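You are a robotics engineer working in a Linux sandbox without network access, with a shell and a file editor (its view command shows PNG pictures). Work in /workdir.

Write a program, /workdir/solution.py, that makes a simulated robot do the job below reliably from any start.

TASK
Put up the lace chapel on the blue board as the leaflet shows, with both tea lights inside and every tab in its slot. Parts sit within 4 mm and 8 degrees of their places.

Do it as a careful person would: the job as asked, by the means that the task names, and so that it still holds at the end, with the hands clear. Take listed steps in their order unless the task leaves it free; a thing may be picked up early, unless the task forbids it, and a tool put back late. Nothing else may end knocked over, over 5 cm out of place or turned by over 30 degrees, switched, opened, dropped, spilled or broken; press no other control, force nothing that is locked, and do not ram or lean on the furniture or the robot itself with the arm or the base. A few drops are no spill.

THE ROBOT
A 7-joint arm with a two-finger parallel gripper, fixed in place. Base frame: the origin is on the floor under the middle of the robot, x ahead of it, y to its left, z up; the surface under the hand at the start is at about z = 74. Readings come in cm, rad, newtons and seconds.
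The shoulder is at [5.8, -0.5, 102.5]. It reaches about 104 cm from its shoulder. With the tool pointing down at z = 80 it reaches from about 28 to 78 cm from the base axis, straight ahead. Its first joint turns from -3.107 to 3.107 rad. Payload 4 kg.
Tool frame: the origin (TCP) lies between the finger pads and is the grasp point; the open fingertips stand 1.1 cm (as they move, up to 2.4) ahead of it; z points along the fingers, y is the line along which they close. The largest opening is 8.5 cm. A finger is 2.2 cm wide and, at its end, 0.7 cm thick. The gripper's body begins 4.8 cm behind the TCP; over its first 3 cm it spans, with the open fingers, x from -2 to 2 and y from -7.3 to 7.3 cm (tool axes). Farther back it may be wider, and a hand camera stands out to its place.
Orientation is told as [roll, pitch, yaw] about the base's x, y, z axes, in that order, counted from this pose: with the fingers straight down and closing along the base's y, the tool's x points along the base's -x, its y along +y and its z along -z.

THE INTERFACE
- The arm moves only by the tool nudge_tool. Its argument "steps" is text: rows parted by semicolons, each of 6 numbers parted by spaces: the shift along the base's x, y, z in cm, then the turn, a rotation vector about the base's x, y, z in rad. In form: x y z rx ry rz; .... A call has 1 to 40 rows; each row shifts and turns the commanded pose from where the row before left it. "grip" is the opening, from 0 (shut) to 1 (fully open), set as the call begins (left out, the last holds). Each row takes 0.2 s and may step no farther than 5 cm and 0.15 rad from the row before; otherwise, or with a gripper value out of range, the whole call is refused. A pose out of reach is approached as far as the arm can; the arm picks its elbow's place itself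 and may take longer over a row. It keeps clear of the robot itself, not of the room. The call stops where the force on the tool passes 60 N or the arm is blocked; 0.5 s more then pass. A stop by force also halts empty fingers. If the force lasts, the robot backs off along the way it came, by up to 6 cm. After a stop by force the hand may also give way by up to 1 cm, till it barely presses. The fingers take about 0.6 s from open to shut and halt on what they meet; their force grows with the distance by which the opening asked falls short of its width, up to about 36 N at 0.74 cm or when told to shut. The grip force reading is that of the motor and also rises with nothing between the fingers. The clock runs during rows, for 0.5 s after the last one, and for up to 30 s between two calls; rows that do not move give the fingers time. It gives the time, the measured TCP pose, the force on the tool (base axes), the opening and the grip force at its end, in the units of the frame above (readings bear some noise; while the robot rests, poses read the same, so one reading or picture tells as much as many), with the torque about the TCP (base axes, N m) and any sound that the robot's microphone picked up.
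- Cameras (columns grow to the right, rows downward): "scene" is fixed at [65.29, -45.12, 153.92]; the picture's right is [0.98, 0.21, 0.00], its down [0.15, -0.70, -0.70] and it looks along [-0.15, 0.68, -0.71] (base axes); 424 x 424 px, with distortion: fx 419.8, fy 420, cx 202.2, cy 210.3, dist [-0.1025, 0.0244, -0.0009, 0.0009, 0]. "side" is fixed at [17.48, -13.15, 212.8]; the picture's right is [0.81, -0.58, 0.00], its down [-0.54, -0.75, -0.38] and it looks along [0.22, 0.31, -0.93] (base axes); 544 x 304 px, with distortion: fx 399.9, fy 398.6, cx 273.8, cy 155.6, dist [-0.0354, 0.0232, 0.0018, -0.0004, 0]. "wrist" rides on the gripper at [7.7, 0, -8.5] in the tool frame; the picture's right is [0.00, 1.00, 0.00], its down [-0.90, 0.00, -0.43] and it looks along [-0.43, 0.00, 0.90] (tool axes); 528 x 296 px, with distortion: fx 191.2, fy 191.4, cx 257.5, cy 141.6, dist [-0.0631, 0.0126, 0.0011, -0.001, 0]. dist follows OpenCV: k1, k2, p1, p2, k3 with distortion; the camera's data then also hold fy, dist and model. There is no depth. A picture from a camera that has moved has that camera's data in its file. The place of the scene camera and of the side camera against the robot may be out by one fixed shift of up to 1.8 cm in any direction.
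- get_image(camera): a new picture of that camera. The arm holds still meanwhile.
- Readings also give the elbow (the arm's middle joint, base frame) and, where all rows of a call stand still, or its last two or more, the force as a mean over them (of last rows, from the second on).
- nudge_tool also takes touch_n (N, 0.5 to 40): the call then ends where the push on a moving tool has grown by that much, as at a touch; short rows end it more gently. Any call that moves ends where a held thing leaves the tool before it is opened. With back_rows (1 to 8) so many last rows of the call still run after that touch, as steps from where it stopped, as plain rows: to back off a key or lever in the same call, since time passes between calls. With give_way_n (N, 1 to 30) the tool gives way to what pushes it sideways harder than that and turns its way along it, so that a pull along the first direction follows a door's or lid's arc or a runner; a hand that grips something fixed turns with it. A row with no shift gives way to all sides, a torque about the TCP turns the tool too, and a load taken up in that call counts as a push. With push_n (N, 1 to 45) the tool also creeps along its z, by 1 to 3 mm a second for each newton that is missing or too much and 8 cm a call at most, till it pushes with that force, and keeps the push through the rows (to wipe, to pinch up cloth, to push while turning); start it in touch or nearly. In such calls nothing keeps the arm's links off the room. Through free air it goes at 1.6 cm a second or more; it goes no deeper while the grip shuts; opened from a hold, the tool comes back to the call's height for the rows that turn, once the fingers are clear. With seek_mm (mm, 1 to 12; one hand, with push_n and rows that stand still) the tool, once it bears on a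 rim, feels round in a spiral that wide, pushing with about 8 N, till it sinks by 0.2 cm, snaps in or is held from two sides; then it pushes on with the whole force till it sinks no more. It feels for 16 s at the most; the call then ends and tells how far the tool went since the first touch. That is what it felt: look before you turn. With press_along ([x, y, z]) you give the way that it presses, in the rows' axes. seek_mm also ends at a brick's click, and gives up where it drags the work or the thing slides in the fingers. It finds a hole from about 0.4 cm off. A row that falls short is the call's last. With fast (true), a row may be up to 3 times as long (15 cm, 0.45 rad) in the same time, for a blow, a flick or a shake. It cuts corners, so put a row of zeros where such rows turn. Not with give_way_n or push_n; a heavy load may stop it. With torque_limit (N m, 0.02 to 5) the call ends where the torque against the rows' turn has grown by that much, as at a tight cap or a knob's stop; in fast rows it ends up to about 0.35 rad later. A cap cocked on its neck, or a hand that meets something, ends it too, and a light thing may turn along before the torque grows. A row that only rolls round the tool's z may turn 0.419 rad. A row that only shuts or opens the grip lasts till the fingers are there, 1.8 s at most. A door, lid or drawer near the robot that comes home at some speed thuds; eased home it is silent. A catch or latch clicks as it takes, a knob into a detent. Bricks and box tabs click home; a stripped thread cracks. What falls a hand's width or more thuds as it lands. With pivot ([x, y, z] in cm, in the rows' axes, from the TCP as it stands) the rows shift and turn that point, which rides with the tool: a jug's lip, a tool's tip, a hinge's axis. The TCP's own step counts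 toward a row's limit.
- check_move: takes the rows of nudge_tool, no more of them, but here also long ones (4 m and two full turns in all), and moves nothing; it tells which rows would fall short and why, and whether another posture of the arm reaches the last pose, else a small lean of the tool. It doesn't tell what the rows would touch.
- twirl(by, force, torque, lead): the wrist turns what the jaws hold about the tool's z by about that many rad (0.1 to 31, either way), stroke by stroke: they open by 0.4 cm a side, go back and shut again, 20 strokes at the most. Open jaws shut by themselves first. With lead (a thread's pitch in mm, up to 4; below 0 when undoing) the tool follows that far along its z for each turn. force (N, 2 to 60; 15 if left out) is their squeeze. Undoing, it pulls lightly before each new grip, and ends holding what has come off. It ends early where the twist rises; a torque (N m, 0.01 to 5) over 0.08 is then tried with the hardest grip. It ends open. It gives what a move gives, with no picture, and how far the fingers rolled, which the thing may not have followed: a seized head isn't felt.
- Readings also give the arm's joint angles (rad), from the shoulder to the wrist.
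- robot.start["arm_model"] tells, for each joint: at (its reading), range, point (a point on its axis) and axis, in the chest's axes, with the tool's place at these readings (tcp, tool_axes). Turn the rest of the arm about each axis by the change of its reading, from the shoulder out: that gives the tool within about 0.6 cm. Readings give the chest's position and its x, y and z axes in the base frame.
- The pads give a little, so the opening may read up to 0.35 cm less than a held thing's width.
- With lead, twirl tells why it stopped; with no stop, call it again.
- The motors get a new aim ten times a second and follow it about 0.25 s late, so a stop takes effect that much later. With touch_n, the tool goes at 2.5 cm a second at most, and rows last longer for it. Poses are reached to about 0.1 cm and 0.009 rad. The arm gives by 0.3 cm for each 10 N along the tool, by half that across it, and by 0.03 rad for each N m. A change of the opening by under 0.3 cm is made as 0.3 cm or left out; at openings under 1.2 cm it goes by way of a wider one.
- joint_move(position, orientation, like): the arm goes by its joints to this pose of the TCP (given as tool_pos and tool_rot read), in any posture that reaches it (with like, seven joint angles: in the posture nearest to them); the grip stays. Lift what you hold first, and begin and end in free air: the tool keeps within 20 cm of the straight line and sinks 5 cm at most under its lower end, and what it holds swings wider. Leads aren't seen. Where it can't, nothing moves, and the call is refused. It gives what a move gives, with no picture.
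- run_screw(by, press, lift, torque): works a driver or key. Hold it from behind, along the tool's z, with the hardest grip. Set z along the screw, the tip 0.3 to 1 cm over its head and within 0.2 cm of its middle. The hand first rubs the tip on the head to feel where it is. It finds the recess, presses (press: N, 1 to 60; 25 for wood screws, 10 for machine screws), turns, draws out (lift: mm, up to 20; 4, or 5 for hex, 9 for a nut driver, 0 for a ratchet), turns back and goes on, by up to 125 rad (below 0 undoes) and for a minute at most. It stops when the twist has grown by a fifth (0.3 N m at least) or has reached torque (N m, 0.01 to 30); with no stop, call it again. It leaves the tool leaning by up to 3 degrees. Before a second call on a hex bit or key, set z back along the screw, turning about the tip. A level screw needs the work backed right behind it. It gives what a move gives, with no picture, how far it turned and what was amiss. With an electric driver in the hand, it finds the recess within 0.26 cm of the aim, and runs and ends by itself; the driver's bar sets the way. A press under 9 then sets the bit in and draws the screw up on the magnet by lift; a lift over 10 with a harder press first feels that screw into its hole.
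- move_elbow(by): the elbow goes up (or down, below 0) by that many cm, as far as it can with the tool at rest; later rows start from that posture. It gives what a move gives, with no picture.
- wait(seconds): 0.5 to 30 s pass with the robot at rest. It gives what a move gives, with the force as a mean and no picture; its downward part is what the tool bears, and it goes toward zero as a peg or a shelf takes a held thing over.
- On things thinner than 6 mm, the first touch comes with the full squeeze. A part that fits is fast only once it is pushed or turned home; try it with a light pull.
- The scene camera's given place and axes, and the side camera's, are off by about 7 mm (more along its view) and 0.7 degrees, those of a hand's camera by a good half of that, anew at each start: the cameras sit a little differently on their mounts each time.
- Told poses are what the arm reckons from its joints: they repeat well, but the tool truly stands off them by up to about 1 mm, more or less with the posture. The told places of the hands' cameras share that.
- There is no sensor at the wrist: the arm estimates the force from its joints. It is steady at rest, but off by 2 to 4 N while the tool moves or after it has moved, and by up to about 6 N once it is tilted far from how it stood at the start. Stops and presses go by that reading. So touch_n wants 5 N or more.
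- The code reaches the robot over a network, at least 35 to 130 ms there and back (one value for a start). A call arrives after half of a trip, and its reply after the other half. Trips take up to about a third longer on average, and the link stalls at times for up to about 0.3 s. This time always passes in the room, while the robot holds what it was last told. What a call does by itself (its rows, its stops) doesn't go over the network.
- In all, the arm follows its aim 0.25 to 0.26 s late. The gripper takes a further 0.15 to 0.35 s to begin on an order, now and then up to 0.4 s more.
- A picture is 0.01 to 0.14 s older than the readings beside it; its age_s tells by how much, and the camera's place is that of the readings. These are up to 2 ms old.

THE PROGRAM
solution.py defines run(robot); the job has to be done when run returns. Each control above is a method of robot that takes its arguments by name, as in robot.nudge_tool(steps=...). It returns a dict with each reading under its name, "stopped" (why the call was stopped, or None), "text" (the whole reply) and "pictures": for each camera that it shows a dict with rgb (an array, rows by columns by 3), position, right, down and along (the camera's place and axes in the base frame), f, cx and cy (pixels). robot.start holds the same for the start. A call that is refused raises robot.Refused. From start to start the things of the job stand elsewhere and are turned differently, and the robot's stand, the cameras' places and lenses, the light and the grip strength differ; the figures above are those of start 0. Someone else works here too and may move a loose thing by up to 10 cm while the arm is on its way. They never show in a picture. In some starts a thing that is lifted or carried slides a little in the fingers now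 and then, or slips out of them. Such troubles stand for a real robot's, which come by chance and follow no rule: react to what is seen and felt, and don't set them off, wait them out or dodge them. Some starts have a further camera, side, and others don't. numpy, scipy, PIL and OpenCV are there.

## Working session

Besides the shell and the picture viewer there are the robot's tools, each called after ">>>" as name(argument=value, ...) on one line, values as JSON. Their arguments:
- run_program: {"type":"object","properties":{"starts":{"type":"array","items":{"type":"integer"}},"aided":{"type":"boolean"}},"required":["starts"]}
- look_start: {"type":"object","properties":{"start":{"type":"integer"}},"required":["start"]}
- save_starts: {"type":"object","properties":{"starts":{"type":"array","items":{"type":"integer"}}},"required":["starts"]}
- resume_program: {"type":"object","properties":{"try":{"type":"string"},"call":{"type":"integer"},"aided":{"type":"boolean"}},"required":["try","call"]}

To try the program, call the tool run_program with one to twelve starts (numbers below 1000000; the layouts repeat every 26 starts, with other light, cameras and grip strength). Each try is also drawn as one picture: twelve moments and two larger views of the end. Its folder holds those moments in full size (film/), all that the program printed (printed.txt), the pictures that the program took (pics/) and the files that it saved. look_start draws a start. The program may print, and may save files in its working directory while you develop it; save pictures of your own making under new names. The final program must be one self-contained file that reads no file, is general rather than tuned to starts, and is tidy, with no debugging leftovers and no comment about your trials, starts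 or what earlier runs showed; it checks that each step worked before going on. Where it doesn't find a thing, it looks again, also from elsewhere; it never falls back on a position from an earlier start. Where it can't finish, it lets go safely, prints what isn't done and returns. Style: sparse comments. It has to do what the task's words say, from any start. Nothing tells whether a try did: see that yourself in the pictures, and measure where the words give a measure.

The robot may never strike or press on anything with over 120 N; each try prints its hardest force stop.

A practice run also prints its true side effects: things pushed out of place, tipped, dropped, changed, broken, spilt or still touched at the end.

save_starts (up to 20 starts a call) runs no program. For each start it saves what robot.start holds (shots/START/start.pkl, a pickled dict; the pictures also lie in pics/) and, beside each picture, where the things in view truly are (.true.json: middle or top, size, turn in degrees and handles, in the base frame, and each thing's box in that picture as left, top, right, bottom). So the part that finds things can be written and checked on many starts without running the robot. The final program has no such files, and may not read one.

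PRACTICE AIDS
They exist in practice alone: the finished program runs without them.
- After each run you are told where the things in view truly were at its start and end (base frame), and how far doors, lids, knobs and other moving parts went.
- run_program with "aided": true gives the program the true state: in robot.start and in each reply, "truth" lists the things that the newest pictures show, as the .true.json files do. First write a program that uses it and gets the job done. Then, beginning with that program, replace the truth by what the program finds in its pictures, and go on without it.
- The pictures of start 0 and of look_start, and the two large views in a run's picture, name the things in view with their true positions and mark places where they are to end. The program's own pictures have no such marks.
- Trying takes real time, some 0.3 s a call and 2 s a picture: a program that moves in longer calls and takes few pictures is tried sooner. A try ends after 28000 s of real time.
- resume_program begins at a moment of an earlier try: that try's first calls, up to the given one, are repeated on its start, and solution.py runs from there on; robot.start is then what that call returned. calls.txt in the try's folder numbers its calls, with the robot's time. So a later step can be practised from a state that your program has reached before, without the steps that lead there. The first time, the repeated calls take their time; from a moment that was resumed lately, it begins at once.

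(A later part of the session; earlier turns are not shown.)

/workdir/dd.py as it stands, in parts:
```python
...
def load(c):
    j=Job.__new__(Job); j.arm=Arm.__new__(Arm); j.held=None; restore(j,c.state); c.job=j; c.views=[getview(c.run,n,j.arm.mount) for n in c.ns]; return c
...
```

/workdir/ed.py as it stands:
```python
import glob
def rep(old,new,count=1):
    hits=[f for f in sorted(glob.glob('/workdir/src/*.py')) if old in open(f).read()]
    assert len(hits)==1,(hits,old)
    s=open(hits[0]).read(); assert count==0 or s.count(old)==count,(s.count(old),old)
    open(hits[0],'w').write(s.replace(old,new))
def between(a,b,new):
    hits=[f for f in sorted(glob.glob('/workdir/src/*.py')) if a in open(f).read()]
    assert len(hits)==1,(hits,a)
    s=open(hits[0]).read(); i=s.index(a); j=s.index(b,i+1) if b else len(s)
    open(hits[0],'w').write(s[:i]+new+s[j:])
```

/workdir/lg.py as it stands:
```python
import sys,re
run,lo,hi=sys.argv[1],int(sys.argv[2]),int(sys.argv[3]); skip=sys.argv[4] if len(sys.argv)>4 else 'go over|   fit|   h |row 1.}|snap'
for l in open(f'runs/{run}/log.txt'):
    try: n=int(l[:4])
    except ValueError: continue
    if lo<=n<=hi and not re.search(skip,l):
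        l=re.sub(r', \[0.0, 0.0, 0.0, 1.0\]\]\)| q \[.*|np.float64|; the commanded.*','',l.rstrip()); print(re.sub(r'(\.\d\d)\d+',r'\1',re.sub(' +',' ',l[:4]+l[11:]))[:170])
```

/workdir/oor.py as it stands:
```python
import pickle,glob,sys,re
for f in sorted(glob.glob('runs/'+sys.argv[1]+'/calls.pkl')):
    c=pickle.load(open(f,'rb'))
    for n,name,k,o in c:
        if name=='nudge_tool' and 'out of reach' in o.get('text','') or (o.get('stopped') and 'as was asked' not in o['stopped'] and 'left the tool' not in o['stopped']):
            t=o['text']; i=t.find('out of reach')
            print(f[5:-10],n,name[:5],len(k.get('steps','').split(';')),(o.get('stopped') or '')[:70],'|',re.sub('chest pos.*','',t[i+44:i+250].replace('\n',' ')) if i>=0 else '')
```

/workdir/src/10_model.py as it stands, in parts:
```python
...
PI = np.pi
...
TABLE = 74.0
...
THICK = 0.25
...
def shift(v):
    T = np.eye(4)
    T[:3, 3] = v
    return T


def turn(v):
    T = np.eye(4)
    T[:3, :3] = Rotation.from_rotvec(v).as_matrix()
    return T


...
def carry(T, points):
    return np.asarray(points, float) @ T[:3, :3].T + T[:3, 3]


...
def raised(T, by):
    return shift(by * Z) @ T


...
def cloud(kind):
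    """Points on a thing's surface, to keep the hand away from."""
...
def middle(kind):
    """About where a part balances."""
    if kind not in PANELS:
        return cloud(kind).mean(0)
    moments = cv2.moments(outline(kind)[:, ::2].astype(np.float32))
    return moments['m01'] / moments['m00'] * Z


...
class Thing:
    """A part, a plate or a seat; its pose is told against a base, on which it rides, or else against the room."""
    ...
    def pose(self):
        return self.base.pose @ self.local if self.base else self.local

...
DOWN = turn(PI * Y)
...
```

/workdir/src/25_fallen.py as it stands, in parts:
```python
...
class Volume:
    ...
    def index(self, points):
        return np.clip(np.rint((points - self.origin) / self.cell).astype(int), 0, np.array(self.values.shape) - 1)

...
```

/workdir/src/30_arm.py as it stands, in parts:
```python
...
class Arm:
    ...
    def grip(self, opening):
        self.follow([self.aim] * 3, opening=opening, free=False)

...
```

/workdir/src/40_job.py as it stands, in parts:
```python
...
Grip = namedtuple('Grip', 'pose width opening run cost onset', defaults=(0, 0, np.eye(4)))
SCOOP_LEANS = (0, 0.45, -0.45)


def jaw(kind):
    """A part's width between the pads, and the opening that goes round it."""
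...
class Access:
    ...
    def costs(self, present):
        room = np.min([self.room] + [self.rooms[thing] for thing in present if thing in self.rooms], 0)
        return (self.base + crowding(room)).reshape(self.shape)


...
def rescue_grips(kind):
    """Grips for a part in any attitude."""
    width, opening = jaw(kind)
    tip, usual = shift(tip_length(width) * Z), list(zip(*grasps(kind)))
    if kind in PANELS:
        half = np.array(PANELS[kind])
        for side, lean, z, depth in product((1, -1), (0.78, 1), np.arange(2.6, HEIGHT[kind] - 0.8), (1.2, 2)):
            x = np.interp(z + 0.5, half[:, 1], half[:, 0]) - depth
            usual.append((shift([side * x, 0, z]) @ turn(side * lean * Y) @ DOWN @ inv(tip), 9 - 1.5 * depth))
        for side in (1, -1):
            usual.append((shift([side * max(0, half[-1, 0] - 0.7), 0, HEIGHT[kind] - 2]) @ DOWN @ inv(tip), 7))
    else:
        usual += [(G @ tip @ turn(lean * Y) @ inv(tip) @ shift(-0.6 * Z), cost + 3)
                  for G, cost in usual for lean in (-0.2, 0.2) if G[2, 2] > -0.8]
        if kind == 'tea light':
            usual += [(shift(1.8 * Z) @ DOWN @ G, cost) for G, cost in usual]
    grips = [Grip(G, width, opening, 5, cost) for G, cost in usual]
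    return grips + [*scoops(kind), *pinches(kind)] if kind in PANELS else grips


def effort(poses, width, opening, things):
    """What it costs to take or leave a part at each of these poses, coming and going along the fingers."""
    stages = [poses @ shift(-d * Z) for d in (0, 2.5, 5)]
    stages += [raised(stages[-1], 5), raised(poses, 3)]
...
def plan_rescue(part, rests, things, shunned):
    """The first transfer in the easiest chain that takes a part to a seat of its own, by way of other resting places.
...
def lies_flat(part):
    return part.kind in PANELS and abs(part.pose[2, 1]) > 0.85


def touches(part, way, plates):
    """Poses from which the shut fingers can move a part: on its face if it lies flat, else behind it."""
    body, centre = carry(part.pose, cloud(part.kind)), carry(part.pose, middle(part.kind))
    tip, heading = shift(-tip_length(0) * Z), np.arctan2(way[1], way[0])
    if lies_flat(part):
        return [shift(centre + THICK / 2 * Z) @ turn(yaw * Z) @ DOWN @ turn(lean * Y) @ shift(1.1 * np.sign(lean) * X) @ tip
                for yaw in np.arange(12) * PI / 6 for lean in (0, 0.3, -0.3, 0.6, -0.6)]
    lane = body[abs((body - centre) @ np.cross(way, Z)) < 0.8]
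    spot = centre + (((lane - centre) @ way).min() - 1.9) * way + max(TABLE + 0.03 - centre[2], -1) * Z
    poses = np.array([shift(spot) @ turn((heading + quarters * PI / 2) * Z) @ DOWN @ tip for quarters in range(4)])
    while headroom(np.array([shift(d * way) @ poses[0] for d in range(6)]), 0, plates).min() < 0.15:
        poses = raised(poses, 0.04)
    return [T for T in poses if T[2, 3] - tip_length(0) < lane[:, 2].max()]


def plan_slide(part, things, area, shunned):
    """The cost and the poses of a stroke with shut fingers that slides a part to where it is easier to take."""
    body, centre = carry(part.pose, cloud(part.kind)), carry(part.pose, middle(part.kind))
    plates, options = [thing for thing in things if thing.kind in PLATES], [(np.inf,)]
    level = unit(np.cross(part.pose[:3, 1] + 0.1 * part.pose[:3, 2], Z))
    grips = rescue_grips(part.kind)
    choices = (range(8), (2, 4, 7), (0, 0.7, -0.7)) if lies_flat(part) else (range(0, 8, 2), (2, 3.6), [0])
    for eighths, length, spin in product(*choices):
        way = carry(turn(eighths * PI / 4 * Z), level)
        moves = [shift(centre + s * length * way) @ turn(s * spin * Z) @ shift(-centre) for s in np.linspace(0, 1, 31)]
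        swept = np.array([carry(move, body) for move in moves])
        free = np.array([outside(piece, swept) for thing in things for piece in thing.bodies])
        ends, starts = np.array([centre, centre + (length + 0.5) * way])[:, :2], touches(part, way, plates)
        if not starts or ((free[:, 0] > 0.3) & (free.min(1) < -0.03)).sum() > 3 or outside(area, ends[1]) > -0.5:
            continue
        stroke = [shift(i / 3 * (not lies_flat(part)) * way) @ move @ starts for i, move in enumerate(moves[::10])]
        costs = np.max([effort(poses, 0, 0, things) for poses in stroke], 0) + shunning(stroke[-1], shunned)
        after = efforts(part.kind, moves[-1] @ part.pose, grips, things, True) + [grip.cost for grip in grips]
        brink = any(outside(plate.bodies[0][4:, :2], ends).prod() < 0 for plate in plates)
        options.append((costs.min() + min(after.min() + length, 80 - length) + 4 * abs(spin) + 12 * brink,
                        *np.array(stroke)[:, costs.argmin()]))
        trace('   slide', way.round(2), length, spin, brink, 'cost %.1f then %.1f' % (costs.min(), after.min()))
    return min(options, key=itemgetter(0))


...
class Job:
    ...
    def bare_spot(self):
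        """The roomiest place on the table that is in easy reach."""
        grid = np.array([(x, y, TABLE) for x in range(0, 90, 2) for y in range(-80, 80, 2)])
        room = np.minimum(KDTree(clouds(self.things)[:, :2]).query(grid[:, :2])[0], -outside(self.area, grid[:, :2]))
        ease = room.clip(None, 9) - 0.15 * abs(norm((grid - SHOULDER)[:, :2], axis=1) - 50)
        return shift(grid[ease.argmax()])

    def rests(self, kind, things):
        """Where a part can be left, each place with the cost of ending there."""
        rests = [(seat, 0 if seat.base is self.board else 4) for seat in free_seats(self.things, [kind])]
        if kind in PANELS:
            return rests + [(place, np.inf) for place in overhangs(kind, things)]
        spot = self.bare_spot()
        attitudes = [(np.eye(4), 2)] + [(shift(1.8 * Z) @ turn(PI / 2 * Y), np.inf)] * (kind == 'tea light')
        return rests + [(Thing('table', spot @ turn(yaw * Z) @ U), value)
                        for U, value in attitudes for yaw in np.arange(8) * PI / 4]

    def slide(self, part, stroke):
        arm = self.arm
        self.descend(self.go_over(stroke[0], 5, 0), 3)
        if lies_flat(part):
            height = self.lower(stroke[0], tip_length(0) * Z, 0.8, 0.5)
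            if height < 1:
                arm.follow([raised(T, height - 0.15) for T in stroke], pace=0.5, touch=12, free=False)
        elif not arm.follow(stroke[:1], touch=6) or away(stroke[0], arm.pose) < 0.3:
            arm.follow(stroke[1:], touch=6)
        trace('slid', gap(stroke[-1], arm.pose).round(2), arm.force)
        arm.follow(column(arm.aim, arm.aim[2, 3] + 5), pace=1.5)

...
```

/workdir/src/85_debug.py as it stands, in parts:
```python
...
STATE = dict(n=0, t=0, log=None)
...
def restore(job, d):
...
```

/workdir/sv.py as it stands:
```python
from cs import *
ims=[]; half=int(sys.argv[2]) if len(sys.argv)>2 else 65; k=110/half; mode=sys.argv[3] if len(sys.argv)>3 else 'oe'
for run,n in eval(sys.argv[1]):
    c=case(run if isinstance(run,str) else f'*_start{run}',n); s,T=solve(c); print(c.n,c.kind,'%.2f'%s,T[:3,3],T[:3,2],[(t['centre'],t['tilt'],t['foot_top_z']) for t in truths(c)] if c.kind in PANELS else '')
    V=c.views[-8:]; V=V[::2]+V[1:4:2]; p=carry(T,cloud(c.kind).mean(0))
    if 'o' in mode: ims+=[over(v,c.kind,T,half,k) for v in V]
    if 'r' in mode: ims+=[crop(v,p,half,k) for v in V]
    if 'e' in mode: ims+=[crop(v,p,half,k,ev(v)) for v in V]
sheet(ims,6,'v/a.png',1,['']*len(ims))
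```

>>> run_program(starts=[126,344,333], aided=true)

```text
start 126: the program ran to its end; ended at 861 s after 421 calls; force stops 0; side effects: none; picture: runs/030_start126/film.png
truly, at the start (base frame, cm): blue slotted board middle [47.7, -15.0, 75.1], turned -80.0 degrees; lace fence middle [31.9, 9.0, 76.8], turned -90.0 degrees; lace fence middle [35.7, 9.0, 76.8], turned -90.0 degrees; lace fence middle [39.5, 9.0, 76.8], turned -90.0 degrees; lace fence middle [43.3, 9.0, 76.8], turned -90.0 degrees; tall lace wall middle [47.2, 9.0, 81.1], turned -90.0 degrees; tall lace wall middle [51.0, 9.0, 81.1], turned -90.0 degrees; tall lace wall middle [54.8, 9.0, 81.1], turned -90.0 degrees; tall lace wall middle [58.6, 9.0, 81.1], turned -90.0 degrees; lace fir middle [35.9, -42.9, 79.2], turned -92.0 degrees; lace fir middle [39.7, -43.0, 79.2], turned -92.0 degrees; lace fir middle [43.5, -43.1, 79.2], turned -92.0 degrees; long lace wall middle [47.3, -43.3, 77.9], turned -92.0 degrees; long lace wall middle [51.1, -43.4, 77.9], turned -92.0 degrees; lace gable middle [54.9, -43.5, 79.9], turned -92.0 degrees; lace gable middle [58.7, -43.7, 79.9], turned -92.0 degrees
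truly, at the end (base frame, cm): blue slotted board middle [47.7, -15.0, 75.1], turned -80.0 degrees; lace fence middle [48.4, -7.7, 76.3], turned -30.0 degrees; lace fence middle [35.5, 9.0, 76.8], turned -90.0 degrees; lace fence middle [39.3, 9.0, 76.8], turned -90.0 degrees; lace fence middle [43.1, 9.0, 76.8], turned -90.0 degrees; tall lace wall middle [47.1, 9.0, 81.1], turned -90.0 degrees; tall lace wall middle [50.7, 9.0, 81.1], turned -90.0 degrees; tall lace wall middle [54.7, 9.0, 81.1], turned -90.0 degrees; tall lace wall middle [58.5, 9.1, 81.1], turned -90.0 degrees; lace fir middle [45.9, -33.0, 75.1], turned -73.0 degrees; lace fir middle [39.7, -43.0, 79.2], turned -92.0 degrees; lace fir middle [43.5, -43.1, 79.2], turned -92.0 degrees; long lace wall middle [47.3, -43.3, 77.9], turned -92.0 degrees; long lace wall middle [51.1, -43.4, 77.9], turned -92.0 degrees; lace gable middle [54.9, -43.5, 79.9], turned -92.0 degrees; lace gable middle [58.7, -43.7, 79.9], turned -92.0 degrees
Not in place: 2 x tea light, 2 x long wall, 2 x gable, 4 x tall wall, 1 x spire, 1 x roof, 4 x fence, 3 x fir

start 344: the program ran to its end; ended at 577 s after 274 calls; force stops 0; side effects: none; picture: runs/030_start344/film.png
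truly, at the start (base frame, cm): blue slotted board middle [45.5, 25.8, 75.1], turned 134.0 degrees; lace fence middle [22.3, 36.8, 76.8], turned -45.0 degrees; lace fence middle [25.0, 39.5, 76.8], turned -45.0 degrees; lace fence middle [27.7, 42.2, 76.8], turned -45.0 degrees; lace fence middle [30.4, 44.9, 76.8], turned -45.0 degrees; tall lace wall middle [33.1, 47.7, 81.1], turned -45.0 degrees; tall lace wall middle [35.8, 50.3, 81.1], turned -45.0 degrees; tall lace wall middle [38.5, 53.0, 81.1], turned -45.0 degrees; tall lace wall middle [41.2, 55.7, 81.1], turned -45.0 degrees; lace fir middle [61.7, 4.4, 79.2], turned -38.0 degrees; lace fir middle [64.0, 7.4, 79.2], turned -38.0 degrees; lace fir middle [66.4, 10.4, 79.2], turned -38.0 degrees; long lace wall middle [68.7, 13.4, 77.9], turned -38.0 degrees; long lace wall middle [71.0, 16.4, 77.9], turned -38.0 degrees; lace gable middle [73.4, 19.4, 79.9], turned -38.0 degrees; lace gable middle [75.7, 22.4, 79.9], turned -38.0 degrees
truly, at the end (base frame, cm): blue slotted board middle [45.5, 25.8, 75.1], turned 134.0 degrees; lace fence middle [56.6, 27.9, 75.3], turned -46.0 degrees; lace fence middle [24.9, 39.5, 76.8], turned -45.0 degrees; lace fence middle [27.6, 42.1, 76.8], turned -45.0 degrees; lace fence middle [30.3, 44.8, 76.8], turned -45.0 degrees; tall lace wall middle [33.0, 47.5, 81.1], turned -45.0 degrees; tall lace wall middle [35.7, 50.2, 81.1], turned -45.0 degrees; tall lace wall middle [38.4, 52.9, 81.1], turned -45.0 degrees; tall lace wall middle [55.6, 40.4, 74.1], turned -45.0 degrees; lace fir middle [35.6, 30.2, 75.9], turned -52.0 degrees; lace fir middle [64.0, 7.4, 79.2], turned -38.0 degrees; lace fir middle [66.3, 10.4, 79.2], turned -38.0 degrees; long lace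 wall middle [68.7, 13.4, 77.9], turned -38.0 degrees; long lace wall middle [71.0, 16.4, 77.9], turned -38.0 degrees; lace gable middle [73.3, 19.4, 79.9], turned -38.0 degrees; lace gable middle [75.7, 22.4, 79.9], turned -38.0 degrees
Not in place: 2 x tea light, 2 x long wall, 2 x gable, 4 x tall wall, 1 x spire, 1 x roof, 4 x fence, 3 x fir

start 333: the program ran to its end; ended at 779 s after 376 calls; force stops 0; side effects: none; picture: runs/030_start333/film.png
truly, at the start (base frame, cm): blue slotted board middle [55.2, 20.6, 75.1], turned -120.0 degrees; lace fence middle [27.0, 32.7, 76.8], turned -53.0 degrees; lace fence middle [30.1, 35.0, 76.8], turned -53.0 degrees; lace fence middle [33.1, 37.3, 76.8], turned -53.0 degrees; lace fence middle [36.1, 39.6, 76.8], turned -53.0 degrees; tall lace wall middle [39.3, 42.0, 81.1], turned -53.0 degrees; tall lace wall middle [42.3, 44.3, 81.1], turned -53.0 degrees; tall lace wall middle [45.3, 46.6, 81.1], turned -53.0 degrees; tall lace wall middle [48.3, 48.9, 81.1], turned -53.0 degrees; lace fir middle [61.0, -10.0, 79.2], turned -35.0 degrees; lace fir middle [63.2, -6.9, 79.2], turned -35.0 degrees; lace fir middle [65.3, -3.7, 79.2], turned -35.0 degrees; long lace wall middle [67.5, -0.6, 77.9], turned -35.0 degrees; long lace wall middle [69.7, 2.5, 77.9], turned -35.0 degrees; lace gable middle [71.8, 5.6, 79.9], turned -35.0 degrees; lace gable middle [74.0, 8.8, 79.9], turned -35.0 degrees
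truly, at the end (base frame, cm): blue slotted board middle [55.5, 20.6, 75.1], turned -122.0 degrees; lace fence middle [59.0, 34.5, 75.9], turned -89.0 degrees; lace fence middle [30.0, 35.0, 76.8], turned -53.0 degrees; lace fence middle [33.0, 37.3, 76.8], turned -53.0 degrees; lace fence middle [36.0, 39.6, 76.8], turned -53.0 degrees; tall lace wall middle [39.2, 42.0, 81.1], turned -53.0 degrees; tall lace wall middle [42.1, 44.2, 81.1], turned -53.0 degrees; tall lace wall middle [45.1, 46.4, 81.1], turned -53.0 degrees; tall lace wall middle [53.4, 36.6, 75.4], turned -51.0 degrees; lace fir middle [49.6, 5.9, 75.9], turned -37.0 degrees; lace fir middle [63.2, -6.9, 79.2], turned -35.0 degrees; lace fir middle [65.3, -3.8, 79.2], turned -35.0 degrees; long lace wall middle [67.5, -0.6, 77.9], turned -35.0 degrees; long lace wall middle [69.6, 2.5, 77.9], turned -35.0 degrees; lace gable middle [71.8, 5.6, 79.9], turned -35.0 degrees; lace gable middle [73.9, 8.8, 79.9], turned -35.0 degrees
Not in place: 2 x tea light, 2 x long wall, 2 x gable, 4 x tall wall, 1 x spire, 1 x roof, 4 x fence, 3 x fir
```

```bash
cd /workdir && grep -h "DRAG\| slid" runs/025_*/log.txt | cut -c1-200
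```

```text
grep: runs/025_*/log.txt: No such file or directory
```

```bash
cd /workdir && grep -h "DRAG" runs/030_*/log.txt | cut -c1-4,12-200 | sed 's/  */ /g'; grep -h -B3 -m2 " slid" runs/030_start344/log.txt | cut -c1-150; df -h . | tail -1
```

```text
 108 DRAG fir z 1.9 slope 0 lean 0 want [ 0.1 -2. ] -0.7 got [ 0.2 -1.1 -0. ] [ 0. -0. -0.25] board [ 0.01 -0.02 -0.35]
 135 DRAG fir z 1.9 slope 0 lean 0.3 want [ 0.7 -1.9] 0.0 got [ 0.5 -1.5 0. ] [-0. 0. 0.01] board [0.02 0.02 0.13]
 163 DRAG fir z 1.9 slope 0 lean 0.6 want [ 0.6 -3.9] 0.7 got [ 0.6 -3.6 -0.8] [ 0.55 -0.09 0.54] board [-0.03 0.01 0.01]
 224 DRAG fence z 2.2 slope 5 lean 0 want [ 1.6 -3.7] 0.7 got [ 1.1 -3.2 -0.1] [-3.02 -0.81 -0.19] board [-0.08 -0.01 0.01]
 387 DRAG trouble the fence is not to be found
 398 DRAG trouble a pose was out of reach
 109 DRAG fir z 1.7 slope 17 lean 0 want [-0.6 1.9] 0.0 got [-0.5 1.7 0.3] [-0.27 0.15 0.01] board [ 0.03 0.01 -0.13]
 137 DRAG fir z 1.9 slope 0 lean 0.3 want [ 1. -1.7] 0.7 got [ 0.6 -1.4 -0.2] [ 0.25 -0.25 0.5 ] board [-0.05 0.02 0.05]
 165 DRAG fir z 1.8 slope 20 lean 0.6 want [ 4. -0.6] -0.7 got [ 3.5 -0.4 0.2] [-0.25 0.25 -0.52] board [ 0. -0.02 0. ]
 226 DRAG fence z 1.9 slope 0 lean 0 want [3.8 1.3] 0.0 got [2.9 0.9 0. ] [ 0. -0. -0.01] board [ 0.01 0.03 -0.01]
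 254 DRAG fence z 1.9 slope 0 lean 0.3 want [-1.8 0.8] -0.7 got [-1.2 0.4 0. ] [-0. 0. -0.23] board [ 0.03 0.02 -0.01]
 282 DRAG fence z 1.9 slope 0 lean 0.6 want [-2.1 3.4] -0.7 got [-1.7 2.8 0. ] [ 0. -0. -0.37] board [-0.01 -0. -0.01]
 342 DRAG tall wall z 1.0 slope 10 lean 0 want [ 1.6 -1.2] 0.7 got [ 0.6 -0.4 0. ] [-0.11 -0.03 0.03] board [-0.05 -0.01 0.1 ]
 373 DRAG tall wall z 1.1 slope 15 lean 0.3 want [4. 0.2] 0.0 got [3.5 0.3 0.2] [-0.08 -0.06 0.06] board [-0.13 0.35 -1.67]
 110 DRAG fir z 1.9 slope 0 lean 0 want [ 2. -0.4] 0.7 got [ 1.3 -0.4 0. ] [ 1.55 2.73 -0. ] board [ 0.01 -0.01 0.09]
 137 DRAG fir z 1.9 slope 0 lean 0.3 want [ 0.4 -4. ] 0.0 got [ 0.4 -3.6 0. ] [-0. -0. -0.01] board [ 0.01 -0.01 0.02]
 164 DRAG fir z 1.9 slope 0 lean 0.6 want [0.4 4. ] -0.7 got [0.1 3.6 0. ] [ 0. 0. -0.52] board [-0. 0.04 -0.1 ]
 226 DRAG fence z 1.9 slope 0 lean 0 want [-0.3 2. ] -0.7 got [-0.5 1.4 -0. ] [ 2.45 1.97 -0. ] board [-0.01 -0.04 0.1 ]
 256 DRAG fence z 1.9 slope 0 lean 0.3 want [2.5 3.1] 0.7 got [ 2.2 2.6 -0.7] [-0.36 0.46 0.19] board [-0.05 0.02 -0.21]
 267 DRAG trouble a pose was out of reach
  87  184.0    h 0.20 lag -0.05 push 0.4 err [-0.06  0.04]
  88  184.8    h -0.00 lag 0.09 push 2.3 err [ 0.03 -0.01]
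  89  185.5    h -0.20 lag 0.28 push 7.3 err [ 0.03 -0.01]
  90  187.5 slid [-0.01  0.03  0.09 -0.   -0.    0.  ] [-2.7 -0.3  6. ]
--
 116  241.6    h 0.21 lag -0.01 push 0.1 err [ 0.08 -0.06]
 117  242.4    h 0.01 lag 0.07 push 2.1 err [0.02 0.08]
 118  243.2    h -0.19 lag 0.26 push 4.8 err [0.02 0.08]
 119  245.7 slid [ 0.04  0.01  0.07  0.    0.   -0.  ] [1.1 2.4 2.2]
/dev/vda        252G  4.3G   77G   6% /
```

```bash
cd /workdir && python3 oor.py '030*' | cut -c1-220; python3 rs.py '030_start126' 200 400; grep "FOUND" runs/030_start126/log.txt | cut -c1-24 | tr '\n' ' '; python3 lg.py 030_start126 385 400 'zzz' | grep -v "  fit\| fit"; python3 lg.py 030_start344 256 270 ' fit'; rm -f v/a.png; python3 sv.py "[('030_start126',224),('030_start126',256)]" 40 oe
```

```text
030_start126 398 nudge 5  | an: row 5 (row 5: joint 4, 6 at its end (1 is at the shoulder); short by 2.6 cm and 0.0 rad) joints allow a turn about the tool's z of: [4.363, -1.571] 
030_start344 267 nudge 5  | an: row 4 (row 4: joint 4, 6 at its end (1 is at the shoulder); short by 1.4 cm and 0.0 rad) joints allow a turn about the tool's z of: [4.712, -1.396] 
# 030_start126
[224 fe 1.22 80° z1.7] [251 fe 0.12 10° z1.5] [280 fe 0.32 40° z2.1] [313 fe 0.49 95° z0.2] [342 fe 0.30 21° z2.0] [374 fe 0.32 92° z0.9] g0.24
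  79  149.6 FOUND 1.59 (  108  207.1 FOUND 1.44 (  135  256.3 FOUND 1.65 (  163  312.4 FOUND 1.67 (  194  375.0 FOUND 1.23 (  224  428.8 FOUND 1.22 (  251  482.8 FOUND 0.12 (  280  547.4 FOUND 0.32 (  313  634.3 FOUND 0.49 (  342  697.5 FOUND 0.30 (  374  780.3 FOUND 0.32 (  387 DRAG trouble the fence is not to be found
 387 plan cost 3.0
 387 go over z 95.1 room 4.0 strain -14.0
 390 sight narrow rack n 77 support 27.0 share 1.00 [44.96 9.15 -0.5 ] moved [-0.31 0.19 -0.08]
 392 sight narrow rack n 66 support 19.0 share 0.87 [45. 9.16 -0.46] moved [0.04 0.01 0.04]
 395 gripped 0.24 [ 0.02 -0.05 0.08 -0.00 -0.00 -0. ] [ 0.7 -0.7 -0.7]
 396 go over z 94.1 room 3.8 strain 3.3
 398 !! {'out of reach, approached as far as the arm can': 'row 5 (row 5: joint 4, 6 at its end (1 is at the shoulder); short by 2.6 cm and 0.0 rad)'}
 398 DRAG trouble a pose was out of reach
 398 go over z 94.2 room 3.8 strain -0.1
 256 sight board n 1242 support 444.0 share 0.77 [ 45.6 25.89 134.01] moved [-0.05 0.02 -0.21]
 256 sight wide rack n 270 support 80.0 share 0.74 [68.86 13.52 52.32] moved [ 0.01 -0.06 0.16]
 256 FOUND 1.54 ('fence', [[-0.68, 0.43, 0.58, 55.43], [0.72, 0.39, 0.56, 26.73], [0.01, 0.81, -0.58, 76.62]
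 256 DRAG fence z 1.9 slope 0 lean 0.3 want [2.5 3.1] 0.7 got [ 2.2 2.6 -0.7] [-0.36 0.46 0.19] board [-0.05 0.02 -0.21]
 256 plan cost 2.9
 256 go over z 95.1 room 4.0 strain -2.3
 259 sight narrow rack n 72 support 22.0 share 1.00 [31.66 46.28 44.82] moved [-0.08 0.02 -0.06]
 261 sight narrow rack n 70 support 22.0 share 1.00 [31.64 46.25 44.8 ] moved [-0.03 -0.01 -0.02]
 264 gripped 0.23 [0. 0.02 0.00 0.00 0.00 0.00] [1.1 1.6 0.6]
 265 go over z 94.0 room 2.5 strain 5.5
 267 !! {'out of reach, approached as far as the arm can': 'row 4 (row 4: joint 4, 6 at its end (1 is at the shoulder); short by 1.4 cm and 0.0 rad)'}
 267 DRAG trouble a pose was out of reach
 267 go over z 104.1 room 2.6 strain -0.0
 268 !! {'stopped': 'stopped in row 4: the held thing left the tool
224 fence 1.24 [ 45.078 -11.977  75.687] [0.836 0.518 0.181] [([46.9, -10.8, 76.2], 83, [75.8, 76.5])]
251 fence 0.12 [31.889  9.072 75.512] [0.167 0.001 0.986] [([48.4, -7.7, 76.3], 90, [76.2, 76.4])]
```

View /workdir/v/a.png

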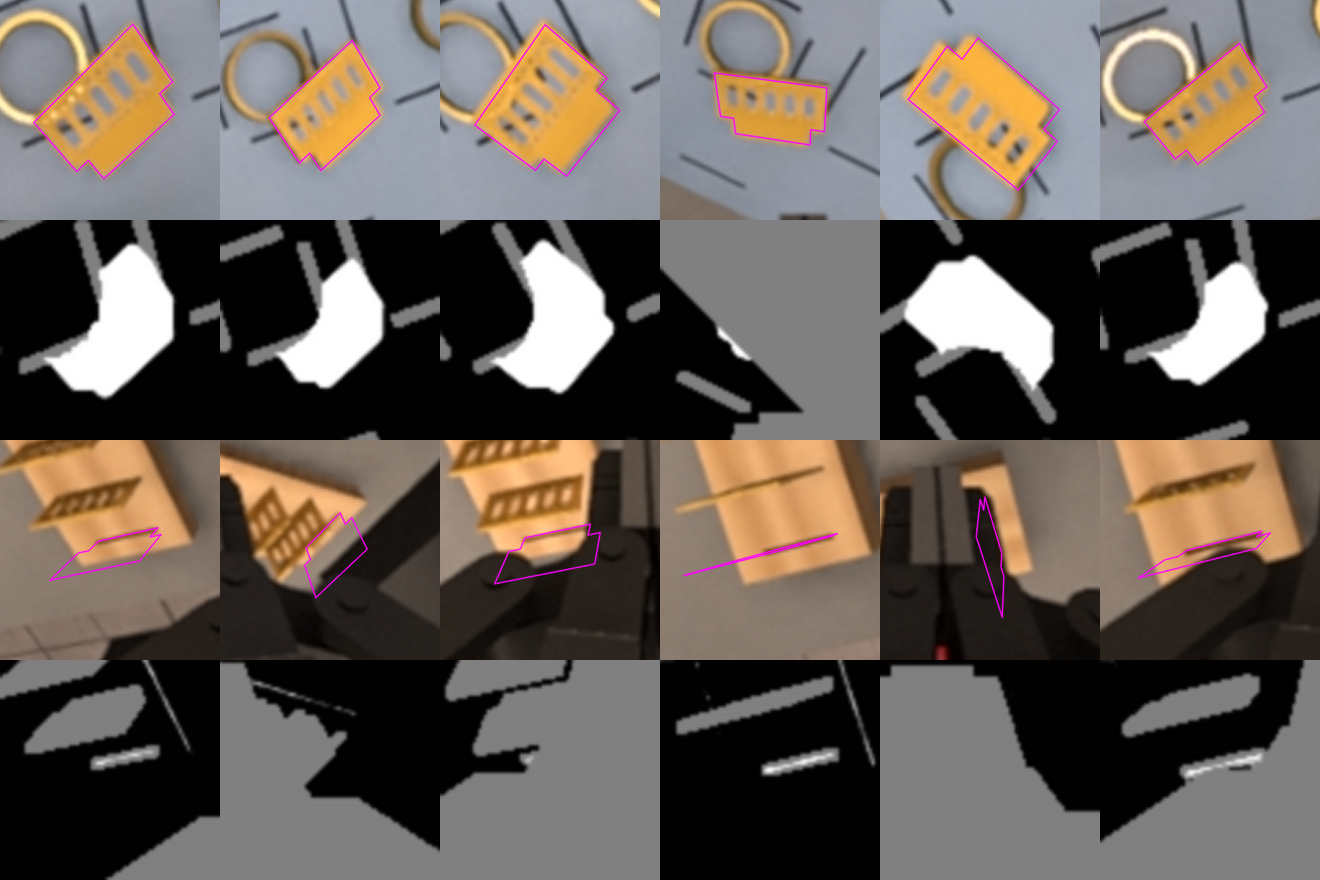

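```bash
cd /workdir && cat > e5.py <<'E'
from ed import *
rep('''        moves = [shift(centre + s * length * way) @ turn(s * spin * Z) @ shift(-centre) for s in np.linspace(0, 1, 31)]
        swept = np.array([carry(move, body) for move in moves])
''','''        swept = np.array([carry(move(s * length * way, s * spin), body) for s in np.linspace(0, 1, 30)])
''')
rep('''        stroke = [shift(i / 3 * (not lies_flat(part)) * way) @ move @ starts for i, move in enumerate(moves[::10])]
''','''        stroke = np.array([move(s * (length + slack) * way, 1.35 * s * spin) @ starts for s in np.linspace(0, 1, 4)])
''')
rep("moves[-1] @ part.pose, grips, things, True) + [grip.cost for grip in grips]","move(length * way, spin) @ part.pose, grips, things, True) + own")
rep("""                        *np.array(stroke)[:, costs.argmin()]))""","""                        *stroke[:, costs.argmin()]))""")
rep('''    grips = rescue_grips(part.kind)
    choices = (range(8), (2, 4, 7), (0, 0.7, -0.7)) if lies_flat(part) else (range(0, 8, 2), (2, 3.6), [0])
''','''    grips = rescue_grips(part.kind)
    own, slack = [grip.cost for grip in grips], 0.5 if lies_flat(part) else 1
    choices = (range(8), (2, 4, 7), (0, 0.7, -0.7)) if lies_flat(part) else (range(0, 8, 2), (2, 3.6), [0])

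    def move(step, spin):
        return shift(centre + step) @ turn(spin * Z) @ shift(-centre)

''')
rep('''        return [shift(centre + THICK / 2 * Z) @ turn(yaw * Z) @ DOWN @ turn(lean * Y) @ shift(1.1 * np.sign(lean) * X) @ tip
                for yaw''','''        face = shift(centre + THICK / 2 * Z) @ DOWN
        return [face @ turn(yaw * Z) @ turn(lean * Y) @ shift(1.1 * np.sign(lean) * X) @ tip
                for yaw''')
E
python3 e5.py; grep -h "FOUND.*'spire'\|FOUND.*'roof'" runs/0[12]*/log.txt | python3 -c "
import sys,numpy as np
for l in sys.stdin:
    k,T=eval(l[l.index('('):]); T=np.array(T); print(l[:4],k[:2],l[18:22],'%.0f'%np.degrees(np.arccos(T[2,2].clip(-1,1))),'%.1f'%(T[2,3]-74),end=' | ')"; echo; grep -l "FOUND.*'spire'" runs/0[12]*/log.txt | tr '\n' ' '; cat nd.py | head -20; python3 nd.py 2>&1 | tail -30 | cut -c1-150
```

```text
1041 ro 1.65 112 4.6 | 1074 ro 1.69 113 4.5 | 1093 sp 1.80 0 -0.0 | 1109 ro 1.66 114 4.5 | 1148 ro 1.63 113 4.6 | 1164 ro 1.69 113 4.7 | 1181 ro 1.68 113 4.6 | 1198 ro 1.67 113 4.6 | 1216 ro 1.67 112 4.6 | 1233 ro 1.67 113 4.7 | 1767 ro 1.67 0 1.8 | 1806 ro 1.58 0 6.4 | 1838 sp 1.45 96 3.8 | 1854 sp 1.54 94 3.7 | 1466 ro 1.83 0 0.0 |  961 ro 1.87 0 -0.0 |  992 sp 1.63 109 3.6 | 1011 sp 1.67 110 3.6 | 1053 sp 1.50 109 3.6 | 1099 sp 1.51 3 11.9 | 1297 ro 1.85 12 1.5 | 1338 ro 1.63 0 6.4 | 1369 sp 1.48 23 1.3 | 1407 sp 1.60 3 11.9 |  374 ro 1.89 0 0.0 |  566 sp 1.62 0 0.0 |  442 ro 1.89 0 -0.0 | 1930 ro 1.53 24 4.3 | 1958 ro 1.66 24 4.4 | 1998 ro 1.56 24 4.3 | 2042 ro 1.66 24 4.4 | 2086 ro 1.61 24 4.3 | 2126 ro 1.66 24 4.3 | 2169 ro 1.59 24 4.3 | 2194 ro 1.75 24 4.3 | 2235 ro 1.59 24 4.3 | 2279 ro 1.58 24 4.3 | 2316 ro 1.63 23 4.3 | 2357 ro 1.54 24 4.3 | 2397 ro 1.58 24 4.4 | 2447 ro 1.63 26 4.5 | 2494 ro 1.60 25 4.4 |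 2536 ro 1.57 24 4.3 | 2578 ro 1.60 23 4.3 | 2619 ro 1.63 24 4.3 | 2664 ro 1.60 24 4.3 | 2707 ro 1.58 24 4.3 | 2748 ro 1.57 24 4.4 | 2787 ro 1.57 24 4.3 | 2829 ro 1.53 24 4.3 | 2872 ro 1.61 24 4.3 | 2912 ro 1.65 24 4.3 | 2938 ro 1.69 24 4.4 | 2960 ro 1.73 24 4.4 | 2983 ro 1.75 25 4.4 | 3027 ro 1.58 24 4.4 |  449 ro 1.82 0 0.0 |  794 ro 1.90 0 -0.0 |  826 sp 1.81 0 -0.0 |  497 ro 1.79 12 0.9 |  536 ro 1.79 0 6.4 |  532 ro 1.42 12 0.8 |  549 ro 1.45 13 0.8 |  587 ro 1.88 0 6.4 |  437 ro 1.83 0 0.0 |  437 sp 1.80 0 0.0 |  596 sp 1.81 0 -0.0 | 
runs/018_start13/log.txt runs/021_start10/log.txt runs/021_start5/log.txt runs/021_start8/log.txt runs/022_start111/log.txt runs/023_start118/log.txt runs/024_start134/log.txt runs/024_start135/log.txt import pickle,glob,sys,numpy as np
for d in sorted(glob.glob('runs/'+sys.argv[1])):
    try: calls=pickle.load(open(d+'/calls.pkl','rb'))
    except Exception: continue
    log=open(d+'/log.txt').read().split('\n')
    g=None
    for n,a,k,o in calls:
        if a!='nudge_tool': continue
        if 'grip' in k: g=(n,o['tool_pos'],o['time_s'],o['grip_width'])
        if 'left the tool' in (o['stopped'] or ''):
            kind=[l[15:].split(' [')[0] for l in log if l[12:14]=='==' and int(l[:4])<n][-1:]
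            print(d[5:],n,kind,'w',g[3],'calls',n-g[0],'dt %.1f'%(o['time_s']-g[2]),'d',np.round(np.array(o['tool_pos'])-g[1],1),o['stopped'][8:18],o.get('sound',''))
Traceback (most recent call last):
  File "/workdir/nd.py", line 2, in <module>
    for d in sorted(glob.glob('runs/'+sys.argv[1])):
                                      ~~~~~~~~^^^
IndexError: list index out of range
```

```bash
cd /workdir && python3 nd.py '0[23][0-4]*' | cut -c1-150; cat > sy.py <<'E'
from cs import *
rng=np.random.default_rng(1)
for run in ['024_start125','024_start128','024_start130']:
    st=pickle.load(open(f'runs/{run}/states.pkl','rb'))
    n=[int(l[:4]) for l in open(f'runs/{run}/log.txt') if l[12:20] in('== spire','== roof ')][0]
    for kind,tilt in (('spire',110),('roof',113)):
      for yaw in rng.uniform(0,6.28,2):
        j=Job.__new__(Job); j.arm=Arm.__new__(Arm); j.held=None; restore(j,st[n]); part=[t for t in j.things if t.kind==kind][0]; others=[t for t in j.things if t is not part]
        T=shift(part.pose[:3,3])@turn(yaw*Z)@turn(np.radians(tilt)*X)@shift(-middle(kind)); part.local=raised(T,TABLE-carry(T,cloud(kind))[:,2].min())
        print(kind,'%.1f'%yaw,end=' '); R=j.rests(kind,others); STATE['echo']=1; plan_rescue(part,R,others,[]); STATE['echo']=0
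E
python3 sy.py
```

```text
020_start13 114 [] w 4.99 calls 1 dt 1.2 d [-0.1  0.1  1.7] in row 4:  
020_start13 188 [] w 0.0 calls 1 dt 0.9 d [-0.2  0.   0.8] in row 3:  
020_start13 217 [] w 0.0 calls 1 dt 1.0 d [-0.1 -0.   1. ] in row 3:  
020_start13 246 [] w 4.99 calls 1 dt 1.2 d [ 0.  -0.   1.8] in row 4:  
020_start13 333 [] w 0.0 calls 1 dt 1.1 d [-0.1  0.1  1. ] in row 3:  
020_start6 218 [] w 0.0 calls 1 dt 1.0 d [-0.1 -0.1  0.9] in row 3:  
020_start6 271 [] w 0.0 calls 0 dt 0.0 d [0. 0. 0.] in row 2:  
021_start10 2188 ['fir'] w 3.81 calls 3 dt 4.6 d [-1.8  0.1 13.8] in row 8:  
021_start13 3205 ['fir'] w 2.23 calls 0 dt 0.0 d [0. 0. 0.] in row 3:  
021_start5 2498 ['fir'] w 2.71 calls 1 dt 1.0 d [ 0.1 -0.   1.1] in row 3:  
021_start8 271 ['gable'] w 0.23 calls 2 dt 3.6 d [-1.4  5.7  9.6] in row 7:  
021_start8 462 ['long wall'] w 6.53 calls 1 dt 1.5 d [-0.1 -0.   2.4] in row 5:  
021_start8 488 ['long wall'] w 6.53 calls 1 dt 1.6 d [0.  0.  2.3] in row 5:  
021_start8 637 ['long wall'] w 6.53 calls 3 dt 3.8 d [-2.5  0.1 14.3] in row 9:  
022_start102 107 ['gable'] w 0.23 calls 2 dt 7.1 d [-9.4 19.4 15.4] in row 26: 
022_start102 756 ['fir'] w 0.23 calls 2 dt 5.3 d [ 1.   7.3 26.6] in row 16: 
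022_start107 488 ['fence'] w 0.25 calls 8 dt 17.5 d [ 19.5 -11.4   2.6] in row 11: 
022_start108 353 ['roof'] w 0.23 calls 3 dt 5.0 d [  0.6 -11.6  20.5] in row 13: 
022_start108 544 ['fir'] w 0.23 calls 2 dt 5.0 d [ 0.8  9.9 17.6] in row 13: 
022_start111 289 ['tall wall'] w 0.24 calls 2 dt 3.0 d [ 0.  -0.  10.8] in row 5:  
022_start111 547 ['spire'] w 1.47 calls 3 dt 4.6 d [ 7.9 -0.9 19.8] in row 12: 
023_start112 204 ['gable'] w 6.16 calls 0 dt 0.0 d [0. 0. 0.] in row 3:  
023_start112 297 ['gable'] w 4.49 calls 0 dt 0.0 d [0. 0. 0.] in row 3:  
023_start112 320 ['gable'] w 4.91 calls 1 dt 0.9 d [0.  0.  0.9] in row 2:  
023_start115 1229 ['gable'] w 0.87 calls 4 dt 13.0 d [ 4.8 28.4 27.2] in row 37: 
023_start115 1883 ['tall wall'] w 0.87 calls 4 dt 6.6 d [ 1.3  1.6 18.4] in row 4:  
023_start115 1938 ['roof'] w 0.25 calls 3 dt 2.9 d [0.  0.1 7.5] in row 4:  
023_start115 2175 ['roof'] w 0.25 calls 1 dt 1.8 d [0.  0.  2.5] in row 5:  
023_start115 2918 ['roof'] w 0.25 calls 1 dt 1.8 d [-0.   0.   2.5] in row 5:  
023_start116 750 ['fence'] w 0.23 calls 17 dt 26.4 d [-26.6   4.3  13.6] in row 15: 
023_start116 1947 ['fir'] w 0.23 calls 2 dt 3.7 d [-0.1  0.  17.1] in row 8:  
023_start118 283 ['gable'] w 0.81 calls 4 dt 9.3 d [13.9  7.  19.6] in row 19: 
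023_start118 375 ['gable'] w 0.84 calls 6 dt 10.8 d [16.5 13.2 15.2] in row 5:  
023_start118 445 ['gable'] w 0.24 calls 2 dt 4.7 d [ 0.2 24.1  8.6] in row 13: 
023_start118 917 ['fence'] w 0.24 calls 5 dt 8.9 d [ 17.4 -32.4   5.2] in row 1:  
023_start120 641 ['fence'] w 0.29 calls 2 dt 2.8 d [-1.2  0.1  3.9] in row 5:  
023_start122 381 ['tall wall'] w 0.24 calls 2 dt 3.4 d [-0.1  0.  14.7] in row 7:  
024_start129 965 ['fir'] w 3.49 calls 1 dt 0.9 d [ 0.4 -0.7  0.7] in row 1:  
024_start133 916 ['fir'] w 2.48 calls 3 dt 5.1 d [  3.6  -0.9 -12.8] in row 1:  
024_start134 665 ['fir'] w 0.23 calls 2 dt 3.5 d [ 0. -0. 12.] in row 5:  
024_start135 59 ['tea light'] w 3.48 calls 2 dt 3.7 d [0.4 4.4 3.8] in row 6:  
024_start135 804 ['fir'] w 0.24 calls 2 dt 4.1 d [-1.2  9.7 15.8] in row 11: 
030_start344 268 [] w 0.23 calls 4 dt 7.6 d [ 11.1 -18.4   9.2] in row 4:  
spire 3.2 RESCUE cost 1000.0 = pick 1000.0 (own 0.0) put 0.0 then 0.0 w (1.45, 3.2) at [-0.  -0.   9.3] dir [ 0.  0. -1.] to spire board
spire 6.0 RESCUE cost 1000.0 = pick 1000.0 (own 0.0) put 0.0 then 0.0 w (1.45, 3.2) at [-0.  -0.   9.3] dir [ 0.  0. -1.] to spire board
roof 0.9 RESCUE cost 1000.1 = pick 1000.0 (own 0.0) put 0.1 then 0.0 w (0.25, 1.3) at [-0.   0.   7.5] dir [ 0.  0. -1.] to roof board
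roof 6.0 RESCUE cost 1000.1 = pick 1000.0 (own 0.0) put 0.1 then 0.0 w (0.25, 1.3) at [-0.   0.   7.5] dir [ 0.  0. -1.] to roof board
spire 2.0 RESCUE cost 1000.0 = pick 1000.0 (own 0.0) put 0.0 then 0.0 w (1.45, 3.2) at [-0.  -0.   9.3] dir [ 0.  0. -1.] to spire board
spire 2.7 RESCUE cost 1000.0 = pick 1000.0 (own 0.0) put 0.0 then 0.0 w (1.45, 3.2) at [-0.  -0.   9.3] dir [ 0.  0. -1.] to spire board
roof 5.2 RESCUE cost 1000.0 = pick 1000.0 (own 0.0) put 0.0 then 0.0 w (0.25, 1.3) at [-0.   0.   7.5] dir [ 0.  0. -1.] to roof board
roof 2.6 RESCUE cost 1000.0 = pick 1000.0 (own 0.0) put 0.0 then 0.0 w (0.25, 1.3) at [-0.   0.   7.5] dir [ 0.  0. -1.] to roof board
spire 3.5 RESCUE cost 1000.0 = pick 1000.0 (own 0.0) put 0.0 then 0.0 w (1.45, 3.2) at [-0.  -0.   9.3] dir [ 0.  0. -1.] to spire board
spire 0.2 RESCUE cost 1000.0 = pick 1000.0 (own 0.0) put 0.0 then 0.0 w (1.45, 3.2) at [-0.  -0.   9.3] dir [ 0.  0. -1.] to spire board
roof 4.7 RESCUE cost 1000.0 = pick 1000.0 (own 0.0) put 0.0 then 0.0 w (0.25, 1.3) at [-0.   0.   7.5] dir [ 0.  0. -1.] to roof board
roof 3.4 RESCUE cost 1000.0 = pick 1000.0 (own 0.0) put 0.0 then 0.0 w (0.25, 1.3) at [-0.   0.   7.5] dir [ 0.  0. -1.] to roof board
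```

```bash
cd /workdir && cat > e5.py <<'E'
from ed import *
rep('''            usual += [(shift(1.8 * Z) @ DOWN @ G, cost) for G, cost in usual]
''','''            usual += [(shift(1.8 * Z) @ DOWN @ G, cost) for G, cost in usual]
        elif kind == 'spire':
            usual += [(shift(7.8 * Z) @ turn(lean * Y) @ DOWN @ shift([x, 0, depth]) @ inv(tip), 8 - 3 * depth)
                      for lean, x, depth in product((0.95, 1.2, 1.45, 1.7), (0, 0.5), (0.5, 0.8))]
        else:
            eave = shift([0, 3.3, 1.65]) @ turn(PI / 4 * X)
            usual += [(eave @ turn(lean * Y) @ inv(tip), 6) for lean in (0, 0.5, -0.5)]
''')
between('''        spot = self.bare_spot()
''','''    def slide(self''','''        spot = self.bare_spot()
        for tilt, value in TABLE_RESTS[kind]:
            T = raised(turn(tilt * X), -carry(turn(tilt * X), cloud(kind))[:, 2].min())
            rests += [(Thing('table', spot @ turn(yaw * Z) @ T), value) for yaw in np.arange(8) * PI / 4]
        return rests

''')
rep('''SCOOP_LEANS = (0, 0.45, -0.45)
''','''SCOOP_LEANS = (0, 0.45, -0.45)
# Tilts in which a part can be let go on the table, each with the cost of ending there; roof and spire fall upright.
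TABLE_RESTS = {'tea light': [(0, 2), (PI / 2, np.inf)], 'spire': [(0, 2), (0.4, 5)], 'roof': [(0, 2), (0.9, 8)]}
''')
E
python3 e5.py; python3 sy.py; rm -f v/a.png; python3 sv.py "[('021_start5',992),('018_start13',1074),('024_start128',437)]" 55 o 2>&1 | tail -3
```

```text
spire 3.2 RESCUE cost 14.2 = pick 6.0 (own 5.6) put 3.2 then 5.0 w (1.45, 3.2) at [1.5 0.  8.5] dir [-0.99  0.   -0.12] to table table
spire 6.0 RESCUE cost 17.6 = pick 9.5 (own 5.6) put 3.2 then 5.0 w (1.45, 3.2) at [1.6 0.  8. ] dir [-0.99  0.   -0.12] to table table
roof 0.9 RESCUE cost 1000.1 = pick 1000.0 (own 0.0) put 0.1 then 0.0 w (0.25, 1.3) at [-0.   0.   7.5] dir [ 0.  0. -1.] to roof board
roof 6.0 RESCUE cost 1000.1 = pick 1000.0 (own 0.0) put 0.1 then 0.0 w (0.25, 1.3) at [-0.   0.   7.5] dir [ 0.  0. -1.] to roof board
spire 2.0 RESCUE cost 14.2 = pick 6.0 (own 5.6) put 3.1 then 5.0 w (1.45, 3.2) at [1.5 0.  8.5] dir [-0.99  0.   -0.12] to table table
spire 2.7 RESCUE cost 14.2 = pick 6.1 (own 5.6) put 3.2 then 5.0 w (1.45, 3.2) at [1.5 0.  8.5] dir [-0.99  0.   -0.12] to table table
roof 5.2 RESCUE cost 1000.0 = pick 1000.0 (own 0.0) put 0.0 then 0.0 w (0.25, 1.3) at [-0.   0.   7.5] dir [ 0.  0. -1.] to roof board
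roof 2.6 RESCUE cost 1000.0 = pick 1000.0 (own 0.0) put 0.0 then 0.0 w (0.25, 1.3) at [-0.   0.   7.5] dir [ 0.  0. -1.] to roof board
spire 3.5 RESCUE cost 14.3 = pick 6.0 (own 5.6) put 3.3 then 5.0 w (1.45, 3.2) at [1.5 0.  8.5] dir [-0.99  0.   -0.12] to table table
spire 0.2 RESCUE cost 17.8 = pick 9.5 (own 5.6) put 3.3 then 5.0 w (1.45, 3.2) at [1.6 0.  8. ] dir [-0.99  0.   -0.12] to table table
roof 4.7 RESCUE cost 1000.0 = pick 1000.0 (own 0.0) put 0.0 then 0.0 w (0.25, 1.3) at [-0.   0.   7.5] dir [ 0.  0. -1.] to roof board
roof 3.4 RESCUE cost 1000.0 = pick 1000.0 (own 0.0) put 0.0 then 0.0 w (0.25, 1.3) at [-0.   0.   7.5] dir [ 0.  0. -1.] to roof board
    cs=pickle.load(open(f'{run}/cases.pkl','rb')); k=max(m for m in cs if m<=n); d=cs[k]; c=Case(); c.n=k; c.run=run[5:]
                   ~~~~^^^^^^^^^^^^^^^^^^^^^^^^^
FileNotFoundError: [Errno 2] No such file or directory: 'runs/021_start5/cases.pkl'
```

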